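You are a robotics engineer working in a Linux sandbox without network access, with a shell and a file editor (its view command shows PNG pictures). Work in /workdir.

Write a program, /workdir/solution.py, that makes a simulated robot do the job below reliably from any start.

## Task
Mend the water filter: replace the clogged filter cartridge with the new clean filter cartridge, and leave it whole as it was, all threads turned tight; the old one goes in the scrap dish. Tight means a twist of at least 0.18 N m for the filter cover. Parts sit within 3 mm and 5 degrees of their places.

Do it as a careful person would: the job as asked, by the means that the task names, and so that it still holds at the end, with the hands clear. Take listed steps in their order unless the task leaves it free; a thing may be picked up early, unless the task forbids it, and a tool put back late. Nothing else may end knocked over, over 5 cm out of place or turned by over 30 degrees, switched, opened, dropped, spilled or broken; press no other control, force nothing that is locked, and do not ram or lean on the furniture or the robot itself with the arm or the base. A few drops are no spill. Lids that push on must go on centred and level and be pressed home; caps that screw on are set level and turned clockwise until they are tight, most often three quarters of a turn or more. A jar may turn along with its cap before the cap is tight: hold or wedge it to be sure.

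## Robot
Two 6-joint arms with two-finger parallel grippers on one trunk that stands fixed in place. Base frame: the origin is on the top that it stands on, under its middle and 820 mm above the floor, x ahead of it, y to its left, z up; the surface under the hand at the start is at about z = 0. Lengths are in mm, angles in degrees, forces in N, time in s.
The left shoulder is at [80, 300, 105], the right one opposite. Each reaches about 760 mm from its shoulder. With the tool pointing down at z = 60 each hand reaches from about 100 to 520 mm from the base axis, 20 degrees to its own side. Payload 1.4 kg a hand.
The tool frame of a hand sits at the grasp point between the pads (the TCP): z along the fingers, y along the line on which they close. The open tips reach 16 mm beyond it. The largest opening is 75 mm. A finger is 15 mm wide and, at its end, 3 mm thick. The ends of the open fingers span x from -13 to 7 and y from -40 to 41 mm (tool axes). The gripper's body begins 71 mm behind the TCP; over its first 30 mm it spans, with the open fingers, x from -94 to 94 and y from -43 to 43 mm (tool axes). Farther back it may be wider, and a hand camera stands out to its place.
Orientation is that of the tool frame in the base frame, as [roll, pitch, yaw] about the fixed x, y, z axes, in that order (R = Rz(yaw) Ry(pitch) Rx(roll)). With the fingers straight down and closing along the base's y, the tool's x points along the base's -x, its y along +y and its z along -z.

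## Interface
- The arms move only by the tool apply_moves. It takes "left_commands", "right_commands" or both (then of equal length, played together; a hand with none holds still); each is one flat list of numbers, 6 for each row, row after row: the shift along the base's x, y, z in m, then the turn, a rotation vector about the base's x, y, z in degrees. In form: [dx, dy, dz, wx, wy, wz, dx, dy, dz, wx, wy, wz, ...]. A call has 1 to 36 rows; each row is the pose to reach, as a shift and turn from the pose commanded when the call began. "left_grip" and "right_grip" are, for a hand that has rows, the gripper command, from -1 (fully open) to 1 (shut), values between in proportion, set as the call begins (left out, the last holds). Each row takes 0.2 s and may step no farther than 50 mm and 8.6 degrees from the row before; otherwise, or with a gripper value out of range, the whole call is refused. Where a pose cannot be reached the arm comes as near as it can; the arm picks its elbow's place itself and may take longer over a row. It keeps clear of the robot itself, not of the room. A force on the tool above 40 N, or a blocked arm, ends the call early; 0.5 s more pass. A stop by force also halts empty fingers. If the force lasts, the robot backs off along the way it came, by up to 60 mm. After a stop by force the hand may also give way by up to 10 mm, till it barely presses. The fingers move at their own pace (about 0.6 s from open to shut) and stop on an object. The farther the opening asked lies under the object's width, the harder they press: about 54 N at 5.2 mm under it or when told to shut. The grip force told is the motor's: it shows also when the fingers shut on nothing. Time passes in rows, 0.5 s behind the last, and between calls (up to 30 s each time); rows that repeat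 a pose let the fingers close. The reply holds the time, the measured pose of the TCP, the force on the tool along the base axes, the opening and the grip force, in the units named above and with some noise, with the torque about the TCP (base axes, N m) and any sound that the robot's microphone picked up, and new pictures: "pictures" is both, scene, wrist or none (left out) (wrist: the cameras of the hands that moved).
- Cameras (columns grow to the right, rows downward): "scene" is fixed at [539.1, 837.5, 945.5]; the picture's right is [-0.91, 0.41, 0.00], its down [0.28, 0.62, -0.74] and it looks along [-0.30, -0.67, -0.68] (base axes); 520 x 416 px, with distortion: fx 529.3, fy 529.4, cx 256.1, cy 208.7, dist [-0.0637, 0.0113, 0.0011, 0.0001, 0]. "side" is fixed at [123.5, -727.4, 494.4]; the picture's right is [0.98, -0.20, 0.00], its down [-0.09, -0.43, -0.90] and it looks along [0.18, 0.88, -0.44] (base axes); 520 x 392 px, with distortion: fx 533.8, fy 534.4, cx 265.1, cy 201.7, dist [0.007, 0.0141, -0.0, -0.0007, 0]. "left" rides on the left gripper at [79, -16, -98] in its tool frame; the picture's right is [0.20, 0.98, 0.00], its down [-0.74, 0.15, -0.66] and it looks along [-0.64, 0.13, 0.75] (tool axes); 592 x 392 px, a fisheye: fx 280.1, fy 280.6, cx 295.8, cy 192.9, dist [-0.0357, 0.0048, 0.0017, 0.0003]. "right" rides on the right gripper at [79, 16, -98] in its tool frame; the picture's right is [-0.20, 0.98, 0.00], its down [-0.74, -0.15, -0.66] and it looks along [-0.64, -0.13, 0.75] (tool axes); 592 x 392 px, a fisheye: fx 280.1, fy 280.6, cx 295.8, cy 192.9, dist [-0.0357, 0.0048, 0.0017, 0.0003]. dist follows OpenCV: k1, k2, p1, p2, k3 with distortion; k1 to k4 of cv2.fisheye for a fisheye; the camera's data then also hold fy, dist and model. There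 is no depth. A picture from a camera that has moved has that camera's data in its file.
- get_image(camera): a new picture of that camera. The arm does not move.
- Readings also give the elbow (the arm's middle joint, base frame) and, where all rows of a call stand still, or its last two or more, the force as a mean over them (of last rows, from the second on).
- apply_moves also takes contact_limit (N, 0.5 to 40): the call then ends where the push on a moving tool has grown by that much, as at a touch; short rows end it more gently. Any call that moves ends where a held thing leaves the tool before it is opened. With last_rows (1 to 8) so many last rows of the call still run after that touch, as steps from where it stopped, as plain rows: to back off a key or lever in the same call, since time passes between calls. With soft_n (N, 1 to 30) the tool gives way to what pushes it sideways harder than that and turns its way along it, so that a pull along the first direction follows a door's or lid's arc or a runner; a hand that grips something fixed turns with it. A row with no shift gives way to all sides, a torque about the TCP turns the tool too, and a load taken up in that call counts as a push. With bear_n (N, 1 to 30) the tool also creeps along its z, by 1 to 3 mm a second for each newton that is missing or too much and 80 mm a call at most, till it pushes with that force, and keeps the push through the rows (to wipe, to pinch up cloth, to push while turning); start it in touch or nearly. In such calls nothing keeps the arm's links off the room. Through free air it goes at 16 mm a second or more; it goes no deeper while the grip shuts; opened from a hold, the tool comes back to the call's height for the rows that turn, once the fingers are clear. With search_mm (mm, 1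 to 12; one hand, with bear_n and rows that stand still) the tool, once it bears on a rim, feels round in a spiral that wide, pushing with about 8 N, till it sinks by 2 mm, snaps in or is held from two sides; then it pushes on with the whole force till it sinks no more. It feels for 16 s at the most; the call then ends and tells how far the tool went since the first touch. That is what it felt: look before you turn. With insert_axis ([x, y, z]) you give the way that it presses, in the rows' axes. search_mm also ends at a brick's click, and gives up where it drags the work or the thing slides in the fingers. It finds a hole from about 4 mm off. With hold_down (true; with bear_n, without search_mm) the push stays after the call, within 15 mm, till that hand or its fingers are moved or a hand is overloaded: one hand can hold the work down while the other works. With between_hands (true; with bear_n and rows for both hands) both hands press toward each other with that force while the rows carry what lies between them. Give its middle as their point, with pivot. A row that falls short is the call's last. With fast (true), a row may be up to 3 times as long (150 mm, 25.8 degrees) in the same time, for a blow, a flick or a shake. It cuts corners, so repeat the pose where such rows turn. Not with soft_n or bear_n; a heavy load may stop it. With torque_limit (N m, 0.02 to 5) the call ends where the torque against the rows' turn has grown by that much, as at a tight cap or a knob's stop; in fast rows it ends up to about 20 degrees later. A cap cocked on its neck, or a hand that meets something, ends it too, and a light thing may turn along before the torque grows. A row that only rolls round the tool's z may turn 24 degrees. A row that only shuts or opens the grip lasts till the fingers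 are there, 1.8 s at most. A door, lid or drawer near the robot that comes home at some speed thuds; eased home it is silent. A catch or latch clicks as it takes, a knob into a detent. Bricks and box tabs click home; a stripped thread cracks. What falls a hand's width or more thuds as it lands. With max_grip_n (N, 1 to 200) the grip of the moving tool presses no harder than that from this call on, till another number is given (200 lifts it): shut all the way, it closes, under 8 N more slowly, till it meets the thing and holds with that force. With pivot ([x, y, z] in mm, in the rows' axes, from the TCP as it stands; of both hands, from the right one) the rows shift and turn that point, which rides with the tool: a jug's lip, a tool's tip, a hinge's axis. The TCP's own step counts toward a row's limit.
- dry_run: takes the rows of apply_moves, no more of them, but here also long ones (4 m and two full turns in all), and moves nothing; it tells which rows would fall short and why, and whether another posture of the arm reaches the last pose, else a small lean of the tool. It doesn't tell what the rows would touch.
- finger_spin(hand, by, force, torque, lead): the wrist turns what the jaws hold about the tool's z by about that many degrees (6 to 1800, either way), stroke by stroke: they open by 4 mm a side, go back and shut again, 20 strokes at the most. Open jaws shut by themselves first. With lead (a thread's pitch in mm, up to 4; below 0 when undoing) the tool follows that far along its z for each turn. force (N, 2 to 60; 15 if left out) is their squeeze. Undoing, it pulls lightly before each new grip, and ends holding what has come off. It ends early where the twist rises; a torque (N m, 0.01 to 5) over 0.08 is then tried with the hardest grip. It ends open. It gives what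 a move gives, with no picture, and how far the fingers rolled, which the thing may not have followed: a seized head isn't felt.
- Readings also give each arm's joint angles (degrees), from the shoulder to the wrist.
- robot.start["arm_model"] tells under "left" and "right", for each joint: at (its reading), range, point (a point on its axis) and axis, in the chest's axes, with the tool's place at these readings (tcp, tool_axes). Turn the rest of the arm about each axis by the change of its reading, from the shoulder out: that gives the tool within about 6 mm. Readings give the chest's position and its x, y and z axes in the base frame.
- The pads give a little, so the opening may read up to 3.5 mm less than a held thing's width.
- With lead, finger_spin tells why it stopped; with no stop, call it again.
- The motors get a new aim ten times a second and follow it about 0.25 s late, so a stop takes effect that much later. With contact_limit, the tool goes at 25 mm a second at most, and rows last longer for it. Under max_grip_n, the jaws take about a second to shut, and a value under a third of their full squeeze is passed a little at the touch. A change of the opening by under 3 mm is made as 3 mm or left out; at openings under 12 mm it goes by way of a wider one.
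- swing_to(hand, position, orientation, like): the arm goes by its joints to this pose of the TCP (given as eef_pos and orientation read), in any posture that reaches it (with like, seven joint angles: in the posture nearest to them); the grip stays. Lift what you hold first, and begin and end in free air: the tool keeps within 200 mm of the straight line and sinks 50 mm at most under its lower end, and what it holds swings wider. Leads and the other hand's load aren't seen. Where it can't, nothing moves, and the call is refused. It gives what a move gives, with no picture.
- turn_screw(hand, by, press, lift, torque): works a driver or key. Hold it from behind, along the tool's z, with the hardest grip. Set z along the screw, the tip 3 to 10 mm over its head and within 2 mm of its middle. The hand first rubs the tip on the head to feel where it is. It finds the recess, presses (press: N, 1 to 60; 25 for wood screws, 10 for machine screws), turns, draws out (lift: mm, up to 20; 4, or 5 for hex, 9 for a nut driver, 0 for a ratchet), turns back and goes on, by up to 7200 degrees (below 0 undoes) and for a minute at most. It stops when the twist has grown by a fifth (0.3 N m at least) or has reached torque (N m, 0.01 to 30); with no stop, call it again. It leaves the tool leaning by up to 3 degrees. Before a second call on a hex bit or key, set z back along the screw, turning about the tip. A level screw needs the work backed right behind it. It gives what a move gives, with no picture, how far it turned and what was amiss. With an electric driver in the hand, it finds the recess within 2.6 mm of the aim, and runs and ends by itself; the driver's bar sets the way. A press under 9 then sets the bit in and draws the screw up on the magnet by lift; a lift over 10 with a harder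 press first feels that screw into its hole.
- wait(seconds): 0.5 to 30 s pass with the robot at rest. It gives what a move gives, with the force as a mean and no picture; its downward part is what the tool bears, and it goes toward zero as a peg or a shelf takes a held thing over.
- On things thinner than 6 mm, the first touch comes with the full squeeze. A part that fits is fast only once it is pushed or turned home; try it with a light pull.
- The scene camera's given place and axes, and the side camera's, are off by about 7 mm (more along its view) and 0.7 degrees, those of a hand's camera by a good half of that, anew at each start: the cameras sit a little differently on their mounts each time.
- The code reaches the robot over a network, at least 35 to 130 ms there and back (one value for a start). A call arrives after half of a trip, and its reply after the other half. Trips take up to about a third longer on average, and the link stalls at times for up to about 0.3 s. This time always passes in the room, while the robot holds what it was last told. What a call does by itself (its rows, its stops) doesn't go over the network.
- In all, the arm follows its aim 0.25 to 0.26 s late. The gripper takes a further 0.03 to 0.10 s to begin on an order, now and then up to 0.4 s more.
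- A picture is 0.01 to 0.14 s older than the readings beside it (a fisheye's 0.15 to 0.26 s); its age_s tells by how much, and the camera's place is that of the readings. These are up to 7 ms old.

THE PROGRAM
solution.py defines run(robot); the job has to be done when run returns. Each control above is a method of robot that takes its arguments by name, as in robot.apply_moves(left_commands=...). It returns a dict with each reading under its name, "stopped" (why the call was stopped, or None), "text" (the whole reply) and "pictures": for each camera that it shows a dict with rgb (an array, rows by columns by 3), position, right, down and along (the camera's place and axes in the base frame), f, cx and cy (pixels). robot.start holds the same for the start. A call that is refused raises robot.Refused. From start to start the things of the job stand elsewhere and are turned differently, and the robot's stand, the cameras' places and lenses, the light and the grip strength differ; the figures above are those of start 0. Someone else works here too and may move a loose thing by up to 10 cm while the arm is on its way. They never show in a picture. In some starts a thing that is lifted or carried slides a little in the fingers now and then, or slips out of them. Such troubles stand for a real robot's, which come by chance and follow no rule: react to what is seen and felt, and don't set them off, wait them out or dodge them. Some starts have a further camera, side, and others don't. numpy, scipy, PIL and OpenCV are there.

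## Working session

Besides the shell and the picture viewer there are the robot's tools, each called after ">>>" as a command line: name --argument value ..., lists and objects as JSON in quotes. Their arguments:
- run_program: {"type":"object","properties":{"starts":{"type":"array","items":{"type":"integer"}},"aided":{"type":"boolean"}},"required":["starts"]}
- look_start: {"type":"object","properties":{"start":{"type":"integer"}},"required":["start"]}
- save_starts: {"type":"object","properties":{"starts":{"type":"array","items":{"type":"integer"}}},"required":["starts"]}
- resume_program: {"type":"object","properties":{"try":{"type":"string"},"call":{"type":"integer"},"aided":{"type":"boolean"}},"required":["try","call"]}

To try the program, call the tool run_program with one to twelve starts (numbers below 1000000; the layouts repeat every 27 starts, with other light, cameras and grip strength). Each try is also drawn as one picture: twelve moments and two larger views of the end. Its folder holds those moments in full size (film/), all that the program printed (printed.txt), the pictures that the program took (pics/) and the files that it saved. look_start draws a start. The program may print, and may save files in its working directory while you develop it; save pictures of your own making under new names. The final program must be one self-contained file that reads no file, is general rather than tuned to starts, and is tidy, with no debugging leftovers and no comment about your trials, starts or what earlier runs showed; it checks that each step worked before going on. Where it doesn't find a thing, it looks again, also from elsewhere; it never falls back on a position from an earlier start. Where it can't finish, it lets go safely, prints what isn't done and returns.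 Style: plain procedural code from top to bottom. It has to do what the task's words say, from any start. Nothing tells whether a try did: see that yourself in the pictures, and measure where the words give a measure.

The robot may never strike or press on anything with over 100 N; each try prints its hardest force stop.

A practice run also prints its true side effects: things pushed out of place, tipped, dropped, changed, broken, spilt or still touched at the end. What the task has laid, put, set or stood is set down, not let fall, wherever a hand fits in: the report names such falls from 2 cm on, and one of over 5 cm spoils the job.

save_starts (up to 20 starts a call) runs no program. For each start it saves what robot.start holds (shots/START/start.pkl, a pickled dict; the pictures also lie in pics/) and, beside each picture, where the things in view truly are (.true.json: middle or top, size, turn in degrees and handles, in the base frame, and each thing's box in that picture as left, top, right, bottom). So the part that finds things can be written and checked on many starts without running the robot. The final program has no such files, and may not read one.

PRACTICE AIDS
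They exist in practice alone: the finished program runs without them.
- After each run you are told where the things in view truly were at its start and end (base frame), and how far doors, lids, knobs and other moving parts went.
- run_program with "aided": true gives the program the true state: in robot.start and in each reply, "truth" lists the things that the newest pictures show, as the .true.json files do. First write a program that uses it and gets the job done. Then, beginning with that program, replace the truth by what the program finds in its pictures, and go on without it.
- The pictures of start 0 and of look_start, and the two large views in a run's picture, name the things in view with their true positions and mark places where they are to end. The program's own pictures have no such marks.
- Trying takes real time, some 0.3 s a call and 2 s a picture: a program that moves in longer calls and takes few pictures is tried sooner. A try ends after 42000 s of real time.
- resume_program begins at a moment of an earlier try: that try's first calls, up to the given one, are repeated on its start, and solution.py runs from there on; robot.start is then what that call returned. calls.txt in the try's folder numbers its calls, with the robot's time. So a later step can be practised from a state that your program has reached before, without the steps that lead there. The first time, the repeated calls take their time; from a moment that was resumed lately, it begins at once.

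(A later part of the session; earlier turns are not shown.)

```bash
cd /workdir && cat src/5_*.py
```

```text
# ---------------------------------------------------------------- finding the parts

def out_of_housing(points):
    return (norm(points[:, :2], axis=1) > HOUSING_RADIUS - 3) | (points[:, 2] > HOUSING_TOP + 6)


def part_outline(name, pose, camera):
    """The edges of a part that the camera can see, in the part's frame."""
    part, edges = PARTS[name], []
    *eye, eye_height = carry_points(inv(pose), camera[:3, 3])
    for radius, z, half in part["rims"]:
        points = circle(abs(radius), z, int(1.6 * abs(radius)) + 20)[::1 if radius * (eye_height - z) > 0 else -1]
        near = (points[0, :, :2] * (eye - points[0, :, :2])).sum(axis=1) > 0
        if eye_height < z and radius < 0:
            continue
        if eye_height < z:
            half = "near" if z else "both"
        edges.append(points if half == "both" else points[:, near == (half == "near")])
    for radius, low, high in part["walls"]:
        for side in (-1, 1) if norm(eye) > 1.2 * radius else ():
            angle = np.arctan2(eye[1], eye[0]) + side * np.arccos(radius / norm(eye))
            ends = [(radius * np.cos(angle), radius * np.sin(angle), z) for z in (low, high)]
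            edges.append(strokes(ends[::-side], 3.5))
    if name == "cover":
        top = circle(part["neck"], part["height"], 6)[0]
        for first, last in zip(top, np.roll(top, -1, axis=0)):
            middle, down = (first + last)[:2] / 2, [0, 0, part["length"] - part["height"]]
            facing = middle @ (eye - middle) > 0.15 * norm(middle) * norm(eye - middle)
            if facing or eye_height > part["height"]:
                edges.append(strokes([first, last, last + down, first + down, first][:5 if facing else 2], 2.5))
    edges = np.concatenate(edges, axis=1)
    if eye_height < part["length"]:
        above = np.maximum(edges[0, :, 2:] - part["length"], 0)
        passing = edges[0, :, :2] + (eye - edges[0, :, :2]) * above / (above + part["length"] - eye_height)
        edges = edges[:, norm(passing, axis=1) > part["radius"] - 2]
    return edges[:, out_of_housing(carry_points(pose, edges[0]))]


def colour_match(view, name, pose, steps):
    """How well the colours of a part's marks show, by the worst and the mean of them, for each shift of its pose."""
    eye, shares = carry_points(inv(pose), view["camera"][:3, 3]), []
    for colour, radius, z, on_wall in PARTS[name]["marks"]:
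        points = circle(radius, z, 16)[0]
        normals = points * [1, 1, 0] / radius if on_wall else [0, 0, 1]
        points = carry_points(pose, points[(normals * (eye - points)).sum(axis=1) > 0.25 * norm(eye - points, axis=1)])
        if out_of_housing(points).any():
            pixels = to_pixels(view["camera"], points[out_of_housing(points)] + steps[:, None])
            clear = sample(view["clear"], pixels)
            shares.append(((sample(view[colour], pixels) * clear).sum(axis=1) + 0.1) / (clear.sum(axis=1) + 0.25))
    return (np.min(shares, axis=0) + np.mean(shares, axis=0)) / 2 if shares else np.zeros(len(steps))


def merit_of(found):
    return found[1]


def grid(x, y, z, step):
    """Shifts of up to so much either way."""
    return np.mgrid[-x:x + 0.01:step, -y:y + 0.01:step, -z:z + 0.01:step].reshape(3, -1).T


def guesses_for(view, name, poses, steps):
    """These poses, each shifted by the step that best suits a part's edges and colours, the likeliest first."""
    found = []
    for pose in poses:
        points = carry_points(pose, part_outline(name, pose, view["camera"])[0])
        scores = sample(view["contrast"], to_pixels(view["camera"], points + steps[:, None])).sum(axis=1)
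        scores = scores / (len(points) + 1) + 0.25 * colour_match(view, name, pose, steps)
        found.append((shift(*steps[scores.argmax()]) @ pose, scores.max()))
    return [pose for pose, _ in sorted(found, key=merit_of, reverse=True)]


def fit_part(view, name, pose, spread, frame=None):
    """Fit a part that may be off by spread: three shifts and three turns in a frame.

    Gives its pose, and a merit that is above 0 if this is the part."""
    part, frame = PARTS[name], shift(*pose[:3, 3]) if frame is None else frame
    outline = part_outline(name, pose, view["camera"])

    def placed(values):
        return frame @ twist(values) @ inv(frame) @ pose

    def draw(values):
        return to_pixels(view["camera"], carry_points(placed(values), outline))

    colour, clear = view[part["face"][0]], view["clear"]
    looks = [(0.4 * clear, clear), (0.6 * colour * clear, (1 - colour) * clear)]
    values, _, good = fit_outline(view, looks, draw, np.zeros(6), np.diag(np.square(spread) + 1e-6), (4, 3, 2))
    share = good.sum() / max((sample(clear, draw(values)[0]) > 0.5).sum(), 0.6 * len(good), 20)
    colours = colour_match(view, name, placed(values), np.zeros((1, 3)))[0]
    view["debug"] = share, colours
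    return placed(values), min(share - part["sure"], 5 * (colours - 0.5))


def matches(view, colour, z, inside, outside, near, within):
    """Places on a level where a colour fills the pattern inside and not the one outside, the likeliest first."""
    half = len(inside) // 2
    steps = 2.0 * np.arange(-within // 2 - half, within // 2 + half + 1)
    table = top_view(view["camera"], (2 * view[colour] - 1) * view["open"], z, near[0] + steps, near[1] + steps)
    filled, around, shown = (cv2.matchTemplate(np.float32(image), np.float32(pattern / pattern.sum()), cv2.TM_CCORR)
                             for image, pattern in ((table, inside), (table, outside), (table > 0.1, inside)))
    scores, found = (filled - around) / 2 * (shown > 0.15), []
    while len(found) < 5 and scores.max() > 0.3:
        row, column = np.unravel_index(scores.argmax(), scores.shape)
        found.append((near[0] + steps[row + half], near[1] + steps[column + half]))
        scores[max(row - 8, 0):row + 9, max(column - 8, 0):column + 9] = -1
    return found


def spot_dish(view):
    """Note the dish's place, if it shows from well above."""
    half = int(DISH_HALF / 2) + 10
    square = 2 * np.abs(np.mgrid[-half:half + 1, -half:half + 1]).max(axis=0)
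    found = matches(view, "yellow", DISH_TOP - 8, square < DISH_HALF, square > DISH_HALF + 4, MAT_MIDDLE, 340)
    if found and view["camera"][2, 3] > 100:
        WORK["dish"] = np.array(found[0])


def ground(x, y):
    """The height of what a thing would stand on at a place."""
    if np.hypot(x, y) < HOUSING_RADIUS + 8:
        return HOUSING_TOP
    if abs(x) < BLOCK[0] and abs(y) < BLOCK[1]:
        return BLOCK[2]
    if "dish" in WORK and np.abs(WORK["dish"] - (x, y)).max() < DISH_HALF:
        return DISH_FLOOR
    return MAT_Z if MAT[0] - 6 < x < MAT[1] + 6 and MAT[2] - 6 < y < MAT[3] + 6 else 0.0


def spot_at(view, name, pose, rise=0.0):
    """Seek a part within some mm of a pose, and up to about rise off its height. Gives its pose and merit."""
    yaws = range(-30, 30, 6) if name == "cover" else (0,)
    guess = guesses_for(view, name, [pose @ turn(z=yaw) for yaw in yaws], grid(8, 8, 0, 0.8))[0]
    return fit_part(view, name, guess, [2, 2, rise, 0.5, 0.5, 5 * (name == "cover")])


def spot_standing(view, name, levels, near=MAT_MIDDLE, within=360):
    """Seek a part that stands upright on one of these levels. Gives its pose and merit."""
    colour, inner, outer, height = PARTS[name]["face"]
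    half = int(PARTS[name]["radius"] / 2) + 6
    radius = 2 * np.hypot(*np.mgrid[-half:half + 1, -half:half + 1])
    inside, outside = (radius >= inner) & (radius <= outer), np.abs(radius - PARTS[name]["radius"] - 6.5) < 3.5
    best = (None, 0.0)
    for level in levels:
        for x, y in matches(view, colour, level + height, inside, outside, near, within):
            if ground(x, y) == level:
                best = max(best, spot_at(view, name, shift(x, y, level)), key=merit_of)
    return best


def middle_of(name, pose):
    return pose @ shift(z=PARTS[name]["length"] / 2)


def lowest(name, pose):
    """The height of a part's lowest point."""
    part = PARTS[name]
    return pose[2, 3] + min(part["length"] * pose[2, 2], 0) - part["radius"] * norm(pose[:2, 2])


def spot_loose(view, name, poses, steps):
    """Seek a part near any of these poses, free to lean. Gives its pose and merit.

    One picture tells its distance only roughly, so if it is near the ground, it is moved onto it along the line of sight."""
    spread, fits = [4, 4, 4, 8, 8, 8 * (name == "cover")], []
    for pose in guesses_for(view, name, poses, steps)[:8]:
        pose, _ = fit_part(view, name, pose, spread, middle_of(name, pose))
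        fits.append(fit_part(view, name, pose, spread, middle_of(name, pose)))
    pose, merit = max(fits, key=merit_of)
    middle = middle_of(name, pose)[:3, 3]
    sight, height = middle - view["camera"][:3, 3], lowest(name, pose) - min(ground(*middle[:2]), MAT_Z)
    if height < 2.5:
        pose = shift(*-sight * height / sight[2]) @ pose
    return pose, merit - 0.1


def spot_around(view, name, pose):
    """Seek a part that may be some mm and some degrees off a pose in any direction."""
    middle = middle_of(name, pose)
    poses = [middle @ turn(*by) @ inv(middle) @ pose for by in grid(10, 10, 20 * (name == "cover"), 10)]
    return spot_loose(view, name, poses, grid(8, 8, 8, 2))


def spot_fallen(view, name, point, level):
    """Seek a part whose middle shows near a point, and that leans or lies on a level in any way."""
    part, eye, poses = PARTS[name], view["camera"][:3, 3], []
    for lean in (0, 15, 90) if part["neck"] else (0, 20, 40, 60):
        z = level + part["radius"] * np.sin(np.radians(lean)) + part["length"] / 2 * np.cos(np.radians(lean))
        middle = shift(*eye + (point - eye) * (eye[2] - z) / (eye[2] - point[2]))
        for heading in np.linspace(0, 360, max(1, int(0.4 * lean)), endpoint=False):
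            for spin in range(0, 60, 15) if name == "cover" else (0,):
                poses.append(middle @ turn(z=heading) @ turn(y=lean) @ turn(z=spin) @ shift(z=-part["length"] / 2))
    return spot_loose(view, name, poses, grid(12, 12, 0, 1.5))


def mark_changes(view, before, name):
    """Map where a view differs from one taken before from the same place, but for what the other parts explain."""
    target = carry_points(view["camera"], (0, 0, 250))
    drift = to_pixels(view["camera"], target) - to_pixels(before["camera"], target)
    earlier = cv2.warpAffine(before["rgb"], np.c_[np.eye(2), drift], view["clear"].shape[::-1], borderValue=(1, 1, 1))
    ratio = cv2.GaussianBlur(np.log(view["rgb"] / earlier), (0, 0), 1.0)
    changed = ramp(norm(ratio - np.median(ratio[view["clear"] > 0], axis=0), axis=2), 0.12, 0.3)
    changed = cv2.morphologyEx(changed, cv2.MORPH_OPEN, np.ones((4, 4)))
    for other, pose in [*before["at"].items(), *(each for each in WORK["at"].items() if each[0] != name)]:
        cv2.fillConvexPoly(changed, silhouette(view["camera"], other, pose), 0.5)
    view["changed"] = changed


def spot_by_change(view, before, name):
    """Seek a part wherever something has come into view. Gives its pose and merit."""
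    mark_changes(view, before, name)
    size, best = PARTS[name]["radius"], (None, 0.0)
    half, z = int(size) + 3, MAT_Z + min(size, PARTS[name]["length"])
    radius = 2 * np.hypot(*np.mgrid[-half:half + 1, -half:half + 1])
    for x, y in matches(view, "changed", z, radius < 1.2 * size, radius > 1.7 * size, view["camera"][:2, 3], 300):
        for level in min(ground(x, y), MAT_Z) + np.array([0, 10]):
            best = max(best, spot_fallen(view, name, np.array([x, y, z]), level), key=merit_of)
    return best
```

```bash
cd /workdir && cat src/6_*.py
```

```text
# ---------------------------------------------------------------- planning around the things on the board

def yaw_of(hand):
    return np.degrees(np.arctan2(-hand[0, 1], hand[1, 1]))


def held_pose():
    return tool_now() @ WORK["in hand"]


def held_height():
    return lowest(WORK["held"], held_pose())


def standing(without=None):
    """All that stands on the board, as rows of x, y, radius and top."""
    things = [(0, 0, HOUSING_RADIUS, HOUSING_TOP), *PEGS]
    things += [(x * (BLOCK[0] - 6), y * (BLOCK[1] - 6), 7, BLOCK[2]) for x, y, _ in grid(1, 1, 0, 0.25)]
    if "dish" in WORK:
        wall = [step[:2] for step in grid(1, 1, 0, 0.125) if np.abs(step).max() == 1]
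        things += [(*WORK["dish"] + step * (DISH_HALF - 3), 5, DISH_TOP) for step in wall]
    for name, pose in WORK["at"].items():
        part = PARTS[name]
        for radius, along in ((part["radius"], 0), (part["radius"], part["length"]), (part["neck"], part["height"])):
            x, y, z = carry_points(pose, (0, 0, along))
            if name not in (without, WORK["held"]):
                things.append((x, y, radius, z + radius * norm(pose[:2, 2])))
    return np.array(things, float)


def clear_height():
    return max(standing()[:, 3].max(), MAT_Z + PARTS["cover"]["height"]) + 15


def whereabouts(name):
    pose = WORK["at"][name]
    x, y, z = pose[:3, 3]
    if lean_of(pose) > 5:
        return "astray"
    if np.hypot(x, y) < 5 and abs(z - PARTS[name]["seat"]) < 3.5:
        return "filter"
    if abs(z - ground(x, y)) > 3 or np.hypot(x, y) < PARTS[name]["radius"] + 60:
        return "astray"
    return {MAT_Z: "mat", DISH_FLOOR: "dish"}.get(ground(x, y), "astray")


def opening(name):
    return min(2 * PARTS[name]["radius"] + 14, FULL_GAP)


def room_for(hand, name):
    """How far the hand, open for a part, stays from the ground and from all but what is right under the tool."""
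    gap = opening(name)
    chains = finger_outlines(gap) + [[(-94, y, -71), (100, y, -71)] for y in (-43, -15, 15, 43)]
    points = carry_points(hand, np.vstack([strokes(chain, 5)[0] for chain in chains]))
    tips = carry_points(hand, [(x, y, TIP) for x in (-5, 7) for y in (-gap / 2, gap / 2)])
    body = carry_points(hand, [(x, y, -71) for x in (-94, 100) for y in (-43, 43)])
    for y in np.linspace(-gap / 2 - 20, gap / 2 + 20, 7):
        sweep = strokes([(-5, np.clip(y, -gap / 2, gap / 2), TIP), (-94, y, -55)], 5)[0]
        points = np.vstack([points, carry_points(hand, sweep)])
    things = standing(name)
    things = things[(norm(things[:, :2] - hand[:2, 3], axis=1) > 12) & (things[:, 3] > tips[:, 2].min())]
    apart = norm(points[:, None, :2] - things[:, :2], axis=2) - things[:, 2]
    room = np.maximum(apart, points[:, None, 2] - things[:, 3]).min(initial=body[:, 2].min() - MAT_Z - 10)
    sunk = min(ground(*tips.mean(axis=0)[:2]), MAT_Z) - tips[:, 2].min()
    return min(room, -sunk) if sunk > 1 else room


def best_hand(hands, name, rise):
    """The first of these poses that the arm reaches, also higher by rise, with room around it. Else the roomiest.

    Gives the pose and its room."""
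    best = (None, -np.inf)
    for hand in hands:
        room = room_for(hand, name)
        if room > best[1] + 1 and within_reach(hand) and within_reach(shift(z=rise) @ hand):
            best = hand, room
            if room > ROOM:
                break
    return best


def hover(name, hand):
    """The pose above this one at which the open fingers are off a part."""
    up = np.cross(hand[:3, 1], np.cross([0, 0, 1], hand[:3, 1]))
    return shift(*up * max(PARTS[name]["height"] - PARTS[name]["tips"] + 8, 22)) @ hand


def grasp_pose(name, pose, yaw, pitch):
    """The hand's pose on a part. Yaw and pitch are those that it would have if the part stood upright."""
    part, lean = PARTS[name], np.radians(abs(pitch))
    height = part["tips"] + part["depth"] / 2 * np.cos(lean) + 7 * np.sin(lean)
    tilt = np.cross([0, 0, 1], pose[:3, 2])
    frame = shift(*pose[:3, 3]) @ turn(*tilt * lean_of(pose) / norm(tilt)) if lean_of(pose) > 5 else shift(*pose[:3, 3])
    return frame @ hand_pose((0, 0, height), yaw, pitch) @ shift(z=part["depth"] / 2 - TIP)


def plan_grasp(name):
    """A grasp for a part. One that leans is gripped across its lean, and if possible so that it can be stood upright."""
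    pose, usual = WORK["at"][name], PARTS[name]["pitch"]
    easiest = outward(pose[:3, 3])
    choices = [(easiest + by, pitch) for pitch in range(usual, MOST_PITCH, 6) for by in YAW_CHOICES]
    if lean_of(pose) > 5:
        across = easiest + wrap(np.degrees(np.arctan2(pose[1, 2], pose[0, 2])) - easiest, 180)
        pitches = sorted(range(MOST_PITCH, -MOST_PITCH - 1, -5), key=lambda pitch: abs(abs(pitch) - lean_of(pose) / 2))
        pitches += [95, -95, 110, -110, 80, -80] * int(lean_of(pose) > 70)
        choices = [(across + by, pitch) for pitch in pitches for by in (0, 180)] + choices * int(lean_of(pose) < 25)
    grasp, room = best_hand((grasp_pose(name, pose, *choice) for choice in choices), name, 25)
    if room < -4:
        raise Trouble(f"the {name} is out of reach")
    return grasp


def held_pitch():
    """The pitch that the hand would have if the held part stood upright."""
    return np.degrees(np.arctan2(-WORK["in hand"][0, 2], -WORK["in hand"][2, 2]))


def best_release(place, rise):
    """The hand's pose that stands the held part upright at a place, and its room.

    If the grip does not allow that, the part is laid down with its top towards the arm, ready for a better grip."""
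    part, yaws, pitch = PARTS[WORK["held"]], YAW_CHOICES, held_pitch()
    hand = turn(z=-yaw_of(inv(WORK["in hand"]))) @ inv(WORK["in hand"])
    if abs(pitch) > MOST_PITCH + 3:
        hand = shift(z=part["radius"]) @ turn(y=90 * np.sign(pitch)) @ shift(z=-part["length"] / 2) @ hand
        yaws = (112, -112, 104, -104) if pitch > 0 else yaws
    return best_hand((shift(*place) @ turn(z=outward(place) + yaw) @ hand for yaw in yaws), WORK["held"], rise)


def plan_release(place):
    for rise in (15, 0):
        hand, _ = best_release(place, rise)
        if hand is not None:
            return hand
    raise Trouble(f"the {WORK['held']} cannot be brought to its place")


def spot_on_mat():
    """A place on the mat for the held part: clear of everything, within reach, and near its usual one."""
    part, things = PARTS[WORK["held"]], standing()
    size = part["radius"] if abs(held_pitch()) < MOST_PITCH + 3 else part["height"] - part["length"] / 2
    edge = size + 12
    spots = np.mgrid[MAT[0] + edge:MAT[1] - edge:10, MAT[2] + edge:MAT[3] - edge:10].reshape(2, -1).T
    apart = norm(spots[:, None] - things[:, :2], axis=2) - things[:, 2] - size
    lack = np.maximum(15 + 0.4 * (things[:, 3] - MAT_Z) - apart, 0).max(axis=1)
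    order = np.argsort(0.3 * norm(spots - part["aside"], axis=1) + lack)
    for room in (ROOM - 1, ROOM / 2, 0):
        for spot in spots[order][apart[order].min(axis=1) > room]:
            if ground(*spot) == MAT_Z and best_release((*spot, MAT_Z), 25)[1] > room:
                return np.r_[spot, MAT_Z]
    raise Trouble(f"there is no room for the {WORK['held']}")


def spot_in_dish():
    """The place for the held part that is nearest to the dish's middle and within reach."""
    steps = grid(24, 24, 0, 6)
    for step in steps[np.argsort(norm(steps, axis=1))]:
        place = np.r_[WORK["dish"], DISH_FLOOR] + step
        if best_release(place, 25)[1] > 0:
            return place
    raise Trouble("the dish is out of reach")


def travel(robot, pose):
    """Take the empty hand to a pose by way of a height that clears everything on the board."""
    here, height = tool_now(), clear_height() + TIP
    if norm((here - pose)[:2, 3]) > 15 or norm(rotation_vector(inv(here) @ pose)) > 35:
        for end in (here, pose):
            if end[2, 3] < height - 3:
                glide(robot, shift(z=height - end[2, 3]) @ end)
    glide(robot, pose)


def look_from(robot, x, y, swing=0):
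    travel(robot, hand_pose((x, y, 170), outward((x, y)) + swing, 12))
    return look(robot)


# ---------------------------------------------------------------- keeping track of the parts

def review(view):
    """Note where the dish and the loose parts stand now, as far as they show."""
    spot_dish(view)
    for name in PARTS:
        known = WORK["at"].get(name)
        if name != WORK["held"] and (known is None or known[2, 3] < BLOCK[2]):
            pose, merit = spot_standing(view, name, (MAT_Z,))
            if merit > 0.1 and (known is None or norm((pose - known)[:2, 3]) > 10):
                say("NOTE review", name, pose[:3, 3], merit)
                WORK["at"][name] = pose


def spot(view, name):
    """Seek a part where it was last, on the filter, and wherever else it may stand upright. Gives its pose or None."""
    guesses, last = [(shift(z=PARTS[name]["seat"]), 2.0)], WORK["at"].get(name)
    if last is not None and whereabouts(name) == "astray":
        pose, merit = spot_around(view, name, last)
        if merit > 0 and (lean_of(pose) > 7 or pose[2, 3] > ground(*pose[:2, 3]) + 4):
            return pose
    if last is not None and last[2, 3] < BLOCK[2] + 4:
        guesses.insert(0, (shift(*last[:2, 3], ground(*last[:2, 3])), 0.0))
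    for guess, rise in guesses:
        pose, merit = spot_at(view, name, guess, rise)
        if merit > 0:
            return pose
    return spot_standing(view, name, (MAT_Z, DISH_FLOOR, BLOCK[2], 0.0))[0]


def search(robot, name):
    """Look from station after station for a part that may have fallen anywhere. Gives its likeliest pose or None."""
    part, best = PARTS[name], (None, 0.0)
    set_gap(robot, FULL_GAP)
    for station in sorted(STATIONS, key=lambda each: norm(tool_now()[:2, 3] - each[:2])):
        view = look_from(robot, *station)
        found = [spot_standing(view, name, (MAT_Z, DISH_FLOOR)), spot_by_change(view, WORK["before"][station], name)]
        for level in (part["seat"], part["entry"] - 5):
            found.append(spot_fallen(view, name, np.array([0, 0, level + part["length"] / 2]), level))
        best = max(best, *found, key=merit_of)
        say("NOTE seeking", name, station, *[(round(m, 2), p[:3, 3].round(), round(lean_of(p))) for p, m in found if m > 0])
        if best[1] > 0.12:
            break
    return best[0]


def find_part(robot, name):
    """Look for a part from where the hand is, then from higher up, then from other places."""
    pose = spot(look(robot), name)
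    if pose is None:
        pose = spot(look_from(robot, *tool_now()[:2, 3]), name)
    if pose is None:
        pose = search(robot, name)
    if pose is None:
        raise Trouble(f"the {name} is not to be found")
    WORK["at"][name] = pose


def fit_in_hand(view, pose, spread):
    """Fit the held part, with the spread along the hand's level axes. The rubber gasket is squashed by the grip."""
    name, hand = WORK["held"], tool_now()
    width = min(1.0, (ARM["gap"] + 0.9) / 2 / PARTS[name]["radius"]) if name == "gasket" else 1.0
    squash = hand @ np.diag([1, width, 1, 1]) @ inv(hand)
    pose, merit = fit_part(view, name, squash @ pose, spread, shift(*hand[:3, 3]) @ turn(z=yaw_of(hand)))
    pose = inv(squash) @ pose
    return shift(*pose[:3, 3]) @ turn(*rotation_vector(pose)), merit


def note_grip(robot, name):
    """See where a part that has just been gripped sits between the fingers."""
    seat = inv(tool_now()) @ WORK["at"][name]
    WORK.update({"held": name, "in hand": shift(y=-seat[1, 3]) @ seat})
    view = look(robot)
    pose, merit = fit_in_hand(view, held_pose(), [1.5, 0.7, 0, 0, 0, 3 * (name == "cover")])
    say("gripped", name, ARM["gap"], (inv(tool_now()) @ pose)[:3, 3], round(merit, 2))
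    if merit > 0:
        WORK["in hand"] = inv(tool_now()) @ pose
    WORK["as gripped"] = WORK["in hand"]


def check_hold(robot):
    """See where the held part sits between the fingers, since it may have slid or swung. Gives the view."""
    view, name = look(robot), WORK["held"]
    hand, depth, spin = tool_now(), PARTS[name]["depth"], 2 * (name == "cover")
    gripped, pivot = hand @ WORK["as gripped"], hand @ shift(z=TIP - depth / 2)
    steps = carry_points(turn(z=yaw_of(hand)) @ shift(z=-0.15 * depth), grid(min(6, depth), 0, depth / 2, 0.8))
    guesses = guesses_for(view, name, [pivot @ turn(y=by) @ inv(pivot) @ gripped for by in range(-15, 16, 3)], steps)
    pose, merit = fit_in_hand(view, gripped, [1, 0.3, min(1.5, 0.2 * depth), 0, 1, spin])
    slid = max((fit_in_hand(view, guess, [1.5, 0.5, 2, 0.7 * spin, 2, 2 * spin]) for guess in guesses), key=merit_of)
    say("hold", WORK["held"], (inv(hand) @ pose)[:3, 3], round(merit, 2), (inv(hand) @ slid[0])[:3, 3], round(slid[1], 2), round(lean_of(inv(pose) @ slid[0]), 1))
    if slid[1] > max(merit + 0.15, 0):
        say("NOTE slid", WORK["held"], (slid[0] - held_pose())[:3, 3], round(lean_of(inv(held_pose()) @ slid[0]), 1), round(merit, 2), round(slid[1], 2))
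        pose, merit = slid
        WORK["as gripped"] = inv(hand) @ pose
    if merit > 0:
        WORK["in hand"] = inv(hand) @ pose
    return view


# ---------------------------------------------------------------- handling the parts

def pick_up(robot, name):
    part = PARTS[name]
    for attempt in range(8):
        travel(robot, hover(name, plan_grasp(name)))
        set_gap(robot, opening(name))
        expected = WORK["at"][name]
        find_part(robot, name)
        if norm((WORK["at"][name] - expected)[:3, 3]) > 12:
            continue
        grasp = plan_grasp(name)
        miss = inv(tool_now()) @ hover(name, grasp)
        if norm(rotation_vector(miss)) > 20 and attempt < 3:
            continue
        if norm((tool_now() - hover(name, grasp))[:2, 3]) > 2.5 or norm(rotation_vector(miss)) > 8:
            travel(robot, hover(name, grasp))
        move(robot, shift(z=1.5) @ grasp, step=6)
        if norm((tool_now() - grasp)[:3, 3]) < 9:
            trim(robot, (0, 0, TIP), carry_points(grasp, (0, 0, TIP)), 1.3, 0.15 * part["depth"])
            set_gap(robot, 0, part["force"])
            if -6 < ARM["gap"] - 2 * part["radius"] < 3:
                note_grip(robot, name)
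                return
        say("NOTE no grip", name, ARM["gap"], (tool_now() - grasp)[:3, 3])
        set_gap(robot, opening(name))
        move(robot, hover(name, grasp))
    raise Trouble(f"the {name} could not be gripped")


def lift(robot):
    """Raise the held part straight up till it clears everything."""
    for _ in range(3):
        if held_height() < clear_height() - 7:
            move(robot, shift(z=clear_height() - held_height()) @ tool_now())
            review(check_hold(robot))


def carry_over(robot, place):
    glide(robot, shift(z=clear_height() - place[2]) @ plan_release(place))
    review(check_hold(robot))


def let_go(robot):
    name = WORK["held"]
    say("release", held_pose()[:3, 3], ARM["reply"]["right_contact_force"])
    WORK["held"] = None
    set_gap(robot, opening(name))
    if tool_now()[2, 3] < clear_height() + TIP:
        move(robot, hover(name, tool_now()), step=8)


def lower_onto(robot, level):
    """Let the held part down till it rests at a level. Tells whether it got there."""
    for _ in range(3):
        sink(robot, held_height() - level + 4.5)
        if abs(held_height() - level) > 2.5:
            say("NOTE rests off", held_pose()[:3, 3], level)
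            check_hold(robot)
        if held_height() < level + 2:
            return True
    return False


def stand_down(robot, choose_spot):
    """Stand the held part at the spot that choose_spot gives, once two looks on the way down leave that choice as it is."""
    for tries_left in range(3, -1, -1):
        lift(robot)
        place = choose_spot()
        carry_over(robot, place)
        if norm(choose_spot() - place) < 15 or not tries_left:
            move(robot, shift(z=25) @ plan_release(place))
            review(check_hold(robot))
            if norm(choose_spot() - place) < 15:
                break
    move(robot, shift(z=4) @ plan_release(place), step=5)
    lower_onto(robot, place[2])
    WORK["at"][WORK["held"]] = held_pose() if lean_of(held_pose()) > 45 else shift(*held_pose()[:2, 3], place[2])


def line_up(robot, place):
    """Hold the part so, a little above a place, that the shoulder alone will bring it there."""
    for attempt in range(6):
        joints = joints_for(plan_release(place))
        above = tool_pose(joints - shoulder_turn(joints, 7))
        goal = carry_points(above, WORK["in hand"][:3, 3])
        miss = held_pose()[:3, 3] - goal
        say("miss", miss, lean_of(inv(above) @ tool_now()))
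        if norm(miss) > 8 or lean_of(inv(above) @ tool_now()) > 2:
            move(robot, above, step=8)
        elif attempt and norm(miss[:2]) < 0.9 and abs(miss[2]) < 3:
            return
        else:
            trim(robot, WORK["in hand"][:3, 3], goal, 0.45, 2.0)
        check_hold(robot)


def set_into_filter(robot):
    """Line the held part up on the filter's axis and let it down to its seat. Tells whether it got there."""
    name = WORK["held"]
    seat, entry = PARTS[name]["seat"], PARTS[name]["entry"]
    axis = WORK["at"]["new cartridge"][:2, 3] if entry > HOUSING_TOP else np.zeros(2)
    carry_over(robot, (*axis, entry))
    for offset in ((0, 0), (0, 0), (1.2, 0), (-1.2, 0), (0, 1.2), (0, -1.2)):
        line_up(robot, (*axis + offset, entry - 2))
        sink(robot, min(held_pose()[2, 3] - seat + 4, 18))
        say("sunk to", held_pose()[:3, 3], ARM["reply"]["right_contact_force"])
        if held_pose()[2, 3] > seat + 2:
            check_hold(robot)
        if held_pose()[2, 3] < entry - 3:
            if held_pose()[2, 3] > seat + 10:
                move(robot, shift(z=3) @ plan_release((*axis + offset, seat)), step=4, free=False)
            if held_pose()[2, 3] < seat + 1 or lower_onto(robot, seat):
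                WORK["at"][name] = shift(*axis, seat)
                return True
        say("NOTE not in", name, held_pose()[:3, 3])
        move(robot, shift(z=entry + 6 - held_pose()[2, 3]) @ tool_now(), step=4, free=False)
    return False


def transfer(robot, name, goal):
    """Take a part to the mat, the dish or the filter, and take it up again till it has been set there and is seen so.

    A part that needed an unusual grip is first stood on the mat."""
    for _ in range(8):
        slipped = False
        try:
            pick_up(robot, name)
            lift(robot)
            if goal == "mat" or abs(held_pitch() - PARTS[name]["pitch"]) > 28:
                stand_down(robot, spot_on_mat)
            elif goal == "dish":
                stand_down(robot, spot_in_dish)
            elif not set_into_filter(robot):
                stand_down(robot, spot_on_mat)
        except Slipped:
            say("SLIPPED", name, held_pose()[:3, 3], ARM["gap"])
            print(f"The {name} slipped out of the fingers.")
            slipped = True
        let_go(robot)
        find_part(robot, name)
        say("MOVED", name, whereabouts(name), WORK["at"][name][:3, 3], round(lean_of(WORK["at"][name])))
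        if whereabouts(name) == goal and not slipped:
            return
    raise Trouble(f"the {name} could not be brought to the {goal}")
```

```bash
cd /workdir && cat src/7_*.py
```

```text
# ---------------------------------------------------------------- the steps of the job

def park_left_arm(robot):
    robot.apply_moves(left_commands=np.outer(eased(12), [-0.09, 0.1, 0.09, 0, -22, 0]).ravel().tolist())


def survey(robot):
    """Find the board, the dish and the new cartridge, and learn the errors of arm and camera from several views."""
    move(robot, shift(z=40) @ tool_now())
    for point, yaw in (((220, -210, 190), 20), ((200, -60, 200), 40), ((270, -140, 185), 55)):
        move(robot, hand_pose(point, yaw, 12))
        if find_board(take_view(robot)):
            break
    else:
        raise Trouble("the filter's board is not to be found")
    for point, yaw in (((-50, -60, 175), 10), ((-50, -30, 175), 80), ((-30, -10, 170), 45)):
        move(robot, hand_pose(point, yaw, 12))
        view = look(robot)
        fit_fingers(view)
        review(view)
    say('calibrated', EYE['errors'][6:18])
    for station in STATIONS:
        view = look_from(robot, *station)
        review(view)
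        WORK["before"][station] = dict(rgb=view["rgb"], camera=view["camera"], at=dict(WORK["at"]))
    if "dish" not in WORK:
        raise Trouble("the scrap dish is not to be found")
    if "new cartridge" not in WORK["at"]:
        find_part(robot, "new cartridge")


def cover_grasp(swing):
    """The hand's pose on the cover on the housing, turned by swing from its easiest direction."""
    return grasp_pose("cover", WORK["at"]["cover"], outward((0, 0)) + swing, PARTS["cover"]["pitch"])


def cover_height(robot):
    """Measure how high the cover sits on its thread. Gives None if it does not show well."""
    view, cover = look(robot), WORK["at"]["cover"]
    guess = guesses_for(view, "cover", [cover @ turn(z=yaw) for yaw in range(-30, 30, 5)], grid(4, 4, 0, 0.7))[0]
    pose, merit = fit_part(view, "cover", guess, [1.5, 1.5, 3, 1, 1, 4])
    say("cover", pose[:3, 3], rotation_vector(pose), round(merit, 2))
    if merit <= 0:
        return None
    WORK["at"]["cover"] = shift(z=np.clip(pose[2, 3], SHUT_Z, PARTS["cover"]["seat"]))
    return pose[2, 3]


def reach_round_cover(robot, swing):
    """Bring the open fingers round the cover to where a stroke begins. Gives the cover's height as measured."""
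    set_gap(robot, FULL_GAP)
    if tool_now()[2, 3] > cover_grasp(swing)[2, 3] + 20:
        move(robot, hover("cover", cover_grasp(swing)))
        look(robot)
    move(robot, cover_grasp(swing), step=22)
    return cover_height(robot)


def turn_cover(robot, by, **options):
    """Grip the cover and turn it by up to so many degrees, following the thread. Tells whether it went all the way."""
    grasp, height = cover_grasp(-by / 2), WORK["at"]["cover"][2, 3]
    set_gap(robot, 0)
    first = yaw_of(tool_now())
    rise = np.clip(height + THREAD_PITCH * by / 360, SHUT_Z, PARTS["cover"]["seat"]) - height - 2 * (by < 0)
    done = move(robot, shift(z=rise) @ turn(z=by) @ grasp, step=16, free=False, **options)
    turned = wrap(yaw_of(tool_now()) - first)
    say('stroke gap', ARM['gap'], 'turned', round(turned,1), ARM['reply']['right_torque'], ARM['reply']['right_contact_force'], tool_now()[:3,3])
    WORK["at"]["cover"] = shift(z=np.clip(height + THREAD_PITCH * turned / 360, SHUT_Z, PARTS["cover"]["seat"]))
    return done


def unscrew(robot):
    """Undo the cover till it stands at the thread's top and has stopped rising."""
    heights = []
    for _ in range(16):
        height = reach_round_cover(robot, -STROKE / 2)
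        if height is not None:
            heights.append(height)
        if len(heights) > 2 and heights[-1] > PARTS["cover"]["seat"] - 1.5 and heights[-1] - heights[-3] < 1.5:
            move(robot, hover("cover", tool_now()))
            return
        turn_cover(robot, STROKE)
    raise Trouble("the cover does not come loose")


def tighten(robot):
    """Turn the gripped cover on in small steps. Tells whether its twist rose well above the one asked for."""
    grasp, joints = tool_now(), ARM["joints"]
    for angle in range(3, 25, 3):
        joints = leaning_reach(turn(z=-angle) @ grasp, joints)
        send(robot, [joints] * 2)
        pause(robot)
        say("twist", angle, ARM["reply"]["right_torque"])
        if ARM["reply"]["right_torque"][2] > TIGHT_TWIST:
            return True
    return False


def screw_on(robot):
    """Turn the cover down its thread. Tells whether it ended tight and shut."""
    stops = 0
    for _ in range(14):
        reach_round_cover(robot, STROKE / 2)
        if turn_cover(robot, -STROKE, torque_limit=0.25):
            continue
        if WORK["at"]["cover"][2, 3] < SHUT_Z + 3 and tighten(robot):
            set_gap(robot, FULL_GAP)
            cover_height(robot)
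            say("TIGHT", WORK["at"]["cover"][:3, 3])
            if WORK["at"]["cover"][2, 3] < SHUT_Z + 2:
                return True
        say("NOTE early stop", WORK["at"]["cover"][:3, 3])
        stops += 1
        if stops > 3:
            break
    return False


def shut_filter(robot):
    for _ in range(2):
        transfer(robot, "cover", "filter")
        if screw_on(robot):
            return
        unscrew(robot)
    raise Trouble("the cover does not screw down")


def withdraw(robot):
    """Stand down whatever is still held, and take the hand up and away from the work."""
    try:
        if WORK["held"]:
            stand_down(robot, spot_on_mat)
    except (Trouble, Slipped, robot.Refused):
        print(f"The {WORK['held']} could not be stood on a free place.")
    WORK["held"] = None
    try:
        set_gap(robot, FULL_GAP)
        move(robot, shift(z=max(clear_height() + TIP + 10 - tool_now()[2, 3], 0)) @ tool_now(), step=8)
        move(robot, hand_pose(carry_points(inv(EYE["board"]), (250, -280, 200)), 10, 15))
    except (Trouble, robot.Refused):
        print("The hand could not be drawn all the way back.")


def run(robot):
    set_up_arm(robot)
    set_up_eye(robot)
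    inside = {name: shift(z=PARTS[name]["seat"]) for name in ("old cartridge", "strainer", "gasket")}
    WORK.clear()
    WORK.update({"held": None, "in hand": np.eye(4), "at": dict(inside, cover=shift(z=SHUT_Z)), "before": {}})
    moves = [("cover", "mat"), ("gasket", "mat"), ("strainer", "mat"), ("old cartridge", "dish"),
             ("new cartridge", "filter"), ("strainer", "filter"), ("gasket", "filter")]
    try:
        park_left_arm(robot)
        survey(robot)
        unscrew(robot)
        while moves:
            transfer(robot, *moves[0])
            moves.pop(0)
        shut_filter(robot)
        print("Done: the new cartridge is in, the cover is tight, and the old cartridge is in the dish.")
    except (Trouble, robot.Refused) as trouble:
        undone = [f"{name} to the {goal}" for name, goal in moves] + ["cover screwed on tight"]
        print(f"Stopped: {trouble}. Not done: {', '.join(undone)}.")
    withdraw(robot)
```

```bash
cd /workdir && cat build.sh final.py dev.py drill.py chaos.py ds.sh sm.sh lg.sh off.py ed.py; ls runs | tail -40
```

```text
#!/bin/bash
# build.sh [extra files...]: concatenates the parts
cd /workdir; cat src/[0-9]_*.py "$@" > solution.py; python3 -m py_compile solution.py
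# builds the stripped solution.py
import glob,re,subprocess
s=''.join(open(f).read() for f in sorted(glob.glob('/workdir/src/[0-9]_*.py')))
s='\n'.join(l for l in s.split('\n') if not re.match(r'\s*(say\(|view\["(debug|share|score)"\] =)',l))
s=s.replace('''    return make_view(raw)


def make_view(raw):
''','')
s=s.replace('''    view["placed"] = fit_board(view, (8, 4, 2)) or fit_board(view, (24, 14, 8, 4, 2))
''','''    if not fit_board(view, (8, 4, 2)):
        fit_board(view, (24, 14, 8, 4, 2))
''')
s=re.sub(r'\n+(# -{20})',r'\n\n\n\1',s).rstrip()+'\n'
open('/workdir/solution.py','w').write(s); compile(s,'s','exec')
print(len(s.split('\n')),'lines; longest',max(map(len,s.split('\n'))))
print(subprocess.run('python3 -m pyflakes /workdir/solution.py',shell=True,capture_output=True,text=True).stdout)
assert 'say(' not in s
import pickle, copy, sys
np.set_printoptions(precision=2,suppress=True,linewidth=170)
_take=take_view; _N=[0]; LOG=open('log.txt','w')
def say(*a):
    print(f"[{ARM['reply']['t']:.0f} c{_C[0]}]",*a,file=LOG); LOG.flush()
_C=[0]
def take_view(robot):
    g=robot.get_image(camera="right"); raw=g["pictures"]["right"]["rgb"]
    st=dict(png=cv2.imencode('.png',raw)[1],ARM={k:v for k,v in ARM.items() if k!='reply'},EYE={k:(v if k!='lens' else {a:b for a,b in v.items() if a!='rgb'}) for k,v in EYE.items()},truth=g.get('truth'),WORK=globals().get('WORK'),call=_C[0])
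    pickle.dump(st,open(f'w{_N[0]:03d}.pkl','wb'))
    t=[x for x in (g.get('truth') or []) if any(w in x['name'] for w in ('filter c','gasket','strainer','housing','scrap dish'))]
    B=inv(EYE['board']@twist(EYE['errors'][:6]))
    say('view',_N[0],'by',sys._getframe(3).f_code.co_name,'tool',tool_pose(ARM['joints'])[:3,3].round(1),'gap',ARM['gap'],*[f"{x['name'].replace('filter ','').replace(' cartridge','').replace('water ','')}:{[int(c) for c in x['centre']]}t{x.get('tilt')}" for x in t])
    _N[0]+=1
    return make_view(raw.astype(float))
class Spy:
    def __init__(s,r): s.r=r; s.start=r.start; s.Refused=r.Refused
    def __getattr__(s,n):
        f=getattr(s.r,n)
        def g(**k):
            _C[0]+=1; r=f(**k)
            for l in r['text'].split('\n'):
                if n!='get_image' and l.strip() and not l.startswith(('left_','right_','chest','t:','truth','picture','right joints allow')): say('TXT',n,l[:250])
            if r.get('stopped'): say('STOPPED',r['stopped'])
            return r
        return g
def _brief(x):
    if isinstance(x,np.ndarray) and x.shape==(4,4): return f"{x[:3,3].round(1)}r{rotation_vector(x).round(0)}"
    if isinstance(x,tuple): return '('+' '.join(_brief(y) for y in x)+')'
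    if isinstance(x,(float,np.floating)): return f'{x:.2f}'
    if isinstance(x,(dict,Spy)): return ''
    return str(x)
def _wrap(n,extra=None):
    f=globals().get(n)
    if f is None: return
    def g(*a,**k):
        r=f(*a,**k); say(n,*[_brief(x) for x in a if isinstance(x,str)],'->',_brief(r),*(extra(r) if extra else ())); return r
    globals()[n]=g
_wrap('spot'); _wrap('fit_fingers'); _wrap('spot_on_mat'); _wrap('spot_in_dish',lambda r:('dish',WORK['dish']))
_look=look
def look(robot):
    v=_look(robot)
    if not v['placed'] or v['share'][0]<50: say('BOARD',v['placed'],v['share'])
    return v
_run=run
def run(robot): _run(Spy(robot))
_follow=follow
def follow(robot,path,free=True,**o):
    q0=ARM['joints'].copy(); r=_follow(robot,path,free,**o); e=ARM['joints']-path[-1]
    say('  follow',len(path),'free' if free else 'PRESS','d',(path[-1]-q0).round(0),'e',e,'mm',(forward(ARM['joints'])-forward(path[-1]))[:3,3].round(1),'lag',ARM['lag']); return r
def restore(robot,f):
    d=pickle.load(open(f,'rb')); ARM.update(d['ARM']); EYE.update(d['EYE']); WORK.update(d['WORK']); ARM['reply']={'t':0}; take_readings(robot.wait(seconds=0.5))
# practice only: topples the parts on purpose, then has the program fetch them
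import os, random, re, traceback
_m=re.search(r'start(\d+)',os.getcwd()); _seed=int(_m.group(1)); _rng=random.Random(_seed)
def topple(robot,name):
    pick_up(robot,name); lift(robot)
    for _ in range(500):
        if PARTS[name]['neck']:
            p=np.array([_rng.uniform(-60,40),_rng.choice([_rng.uniform(90,170),_rng.uniform(-130,-90)]),MAT_Z+72]); pitch=_rng.choice([48,-42])
        else:
            a=_rng.uniform(0,6.28); d=np.array([np.cos(a),np.sin(a)]); p=np.r_[d/np.abs(d).max()*(np.array(BLOCK[:2])+_rng.uniform(.2,.7)*PARTS[name]['radius']),125]; pitch=5
        P=hand_pose(p,outward(p)+_rng.uniform(-100,100),pitch)
        if within_reach(P) and within_reach(shift(z=20)@P) and room_for(P,name)>(25 if PARTS[name]['neck'] else 0): break
    glide(robot,shift(z=max(0,tool_now()[2,3]-p[2]))@P); move(robot,P); say('CHAOS drop',name,held_pose()[:3,3],lean_of(held_pose())); let_go(robot); robot.wait(seconds=2)
def drill(robot,name,k):
    try:
        for _ in range(k):
            topple(robot,name); find_part(robot,name); say('FOUND',name,WORK['at'][name][:3,3],round(lean_of(WORK['at'][name]))); transfer(robot,name,'mat')
    except (Trouble,Slipped) as e:
        say('FAILED',name,repr(e)); WORK['held']=None; set_gap(robot,75); WORK['at'].pop(name,None)
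def run(robot):
    robot=Spy(robot); set_up_arm(robot); set_up_eye(robot)
    inside = {name: shift(z=PARTS[name]["seat"]) for name in ("old cartridge", "strainer", "gasket")}
    WORK.clear(); WORK.update({"held": None, "in hand": np.eye(4), "at": dict(inside, cover=shift(z=SHUT_Z)), "before": {}})
    park_left_arm(robot); survey(robot)
    drill(robot,'new cartridge',2)
    unscrew(robot)
    for name in ('cover','gasket','strainer','old cartridge'): drill(robot,name,2)
# practice only: opens the fingers in mid-carry
import os, random, re
_m=re.search(r'start(\d+)',os.getcwd()); _seed=int(_m.group(1)) if _m else random.randrange(10**6)
_rng=random.Random(_seed); _first=_seed%8; _T=[-1]; _armed=[False]
_transfer=transfer
def transfer(robot,*a):
    _T[0]+=1; _armed[0]=_T[0]>=_first; say('TRANSFER',_T[0],a,_seed,_first); return _transfer(robot,*a)
_send=send
def send(robot,commands,**o):
    f=sys._getframe(); names=[]
    while f: names.append(f.f_code.co_name); f=f.f_back
    if _armed[0] and WORK['held'] and 'carry_over' in names and len(commands)>4:
        _armed[0]=False; k=_rng.randrange(2,len(commands)-1)
        _send(robot,commands[:k]); _send(robot,commands[k:k+2],right_grip=-1.0)
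        say('CHAOS drop',WORK['held'],held_pose()[:3,3]); ARM['reply']['text']+=' left the tool'; return False
    return _send(robot,commands,**o)
#!/bin/bash
for d in runs/$1_start*; do echo "== $d"; grep -E "CHAOS|MOVED|FOUND|FAILED|SLIPPED|no grip|STOPPED|rests off|not in|TIGHT" $d/log.txt | grep -v "torque" | cut -c1-${2:-110}; done
#!/bin/bash
# sm.sh run-number: one summary per start
for d in $(ls -d runs/$1_start* | sort -t t -k3 -n); do echo "== $d $(tail -1 $d/calls.txt | cut -d' ' -f1-3)"; grep -E "SLIPPED|TIGHT|TXT|BOARD False|NOTE" $d/log.txt | grep -v "left joints allow\|torque grew\|^\[1[0-9] c.*review new" | cut -c1-${2:-170}; grep -v "^$\|^Done" $d/printed.txt | tail -3 | cut -c1-200; done
#!/bin/bash
# lg.sh dir [from-pattern]: log without view lines
grep -v "\] view \|  follow" $1/log.txt | cut -c1-${2:-200}
# offline helpers
import pickle,glob,sys,time,os,json
import numpy as np,cv2
for f in sorted(glob.glob('/workdir/src/[0-9]_*.py')): exec(compile(open(f).read(),f,'exec'))
np.set_printoptions(precision=2,suppress=True,linewidth=170)
class Fake:
    def __init__(s,start): s.start=start
def begin(n):
    r=Fake(pickle.load(open(f'/workdir/shots/{n}/start.pkl','rb'))); set_up_arm(r); set_up_eye(r); return r
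def old_view(f):
    d=pickle.load(open(f,'rb')); take_readings(d['r']); return make_view(d['pic']['rgb'].astype(float))
def canvas(view,sc=2):
    return cv2.resize(np.clip(view['raw'],0,255).astype(np.uint8),None,fx=sc,fy=sc,interpolation=cv2.INTER_CUBIC)
def dots(im,px,col,sc=2,r=1):
    for p in np.reshape(px,(-1,2)):
        if np.all(np.abs(p)<3000): cv2.circle(im,tuple(int(round(((v+.5)*sc-.5)*8)) for v in p),r*8,col,-1,cv2.LINE_AA,3)
def sheet(L,cols,name='v'):
    H=max(l.shape[0] for l in L); W=max(l.shape[1] for l in L)
    L=[np.pad(l,((0,H-l.shape[0]),(0,W-l.shape[1]),(0,0))) for l in L]
    while len(L)%cols: L.append(L[0]*0)
    cv2.imwrite(f'/workdir/tmp/{name}.png',np.vstack([np.hstack(L[i:i+cols]) for i in range(0,len(L),cols)])[...,::-1])
def load(f):
    d=pickle.load(open(f,'rb')); ARM.clear(); ARM.update(d['ARM']); EYE.clear(); EYE.update(d['EYE'])
    if d.get('WORK') is not None and 'WORK' in globals(): WORK.clear(); WORK.update(d['WORK'])
    v=make_view(cv2.imdecode(d['png'],1).astype(float)); v['truth']=d['truth']; return v
def seen(f):
    v=load(f); v['placed']=fit_board(v,(8,4,2)) or fit_board(v,(24,14,8,4,2)); return v
def crop(v,name,pose,sc=3,half=55,txt=''):
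    im=canvas(v,sc); o=part_outline(name,pose,v['camera'])[0]; px=to_pixels(v['camera'],carry_points(pose,o)); dots(im,px,(0,255,0),sc)
    c=((px.max(0)+px.min(0))/2*sc).astype(int); h=int(half*sc); im=np.pad(im,((2*h,2*h),(2*h,2*h),(0,0)))[c[1]+h:c[1]+3*h,c[0]+h:c[0]+3*h].copy()
    cv2.putText(im,txt,(2,14),0,0.5,(255,0,255),1); return im
TN={'filter cover':'cover','clean filter cartridge':'new cartridge','clogged filter cartridge':'old cartridge','mesh strainer':'strainer','filter gasket':'gasket'}
def true_board(run):
    A={}
    for f in sorted(glob.glob(run+'/w*.pkl'))[:4]:
        for x in pickle.load(open(f,'rb'))['truth'] or []: A[x['name']]=np.array(x.get('centre',[0,0,0]),float)
    c,d=A['filter cover'],A['scrap dish']
    return shift(*c[:2])@turn(z=np.degrees(np.arctan2(*(d-c)[1::-1])-np.arctan2(272.1,-43)))
def truths(v,B):
    return {TN[x['name']]:(carry_points(inv(B),x['centre']),x) for x in v['truth'] or [] if x['name'] in TN}
def sub(f,a,b):
    f='/workdir/src/'+f; s=open(f).read(); assert s.count(a)==1,(f,a,s.count(a)); open(f,'w').write(s.replace(a,b))
018_start4
019_start0
020_start0
021_start1
021_start12
021_start2
021_start3
021_start4
021_start5
021_start6
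021_start7
022_start2
022_start5
022_start7
023_start10
023_start11
023_start13
023_start14
023_start15
023_start16
023_start17
023_start21
023_start23
023_start5
023_start8
023_start9
028_start1398
028_start23
028_start777
028_start912
029_start32
029_start33
029_start34
029_start35
029_start36
029_start37
029_start38
029_start39
030_start40
030_start41
```

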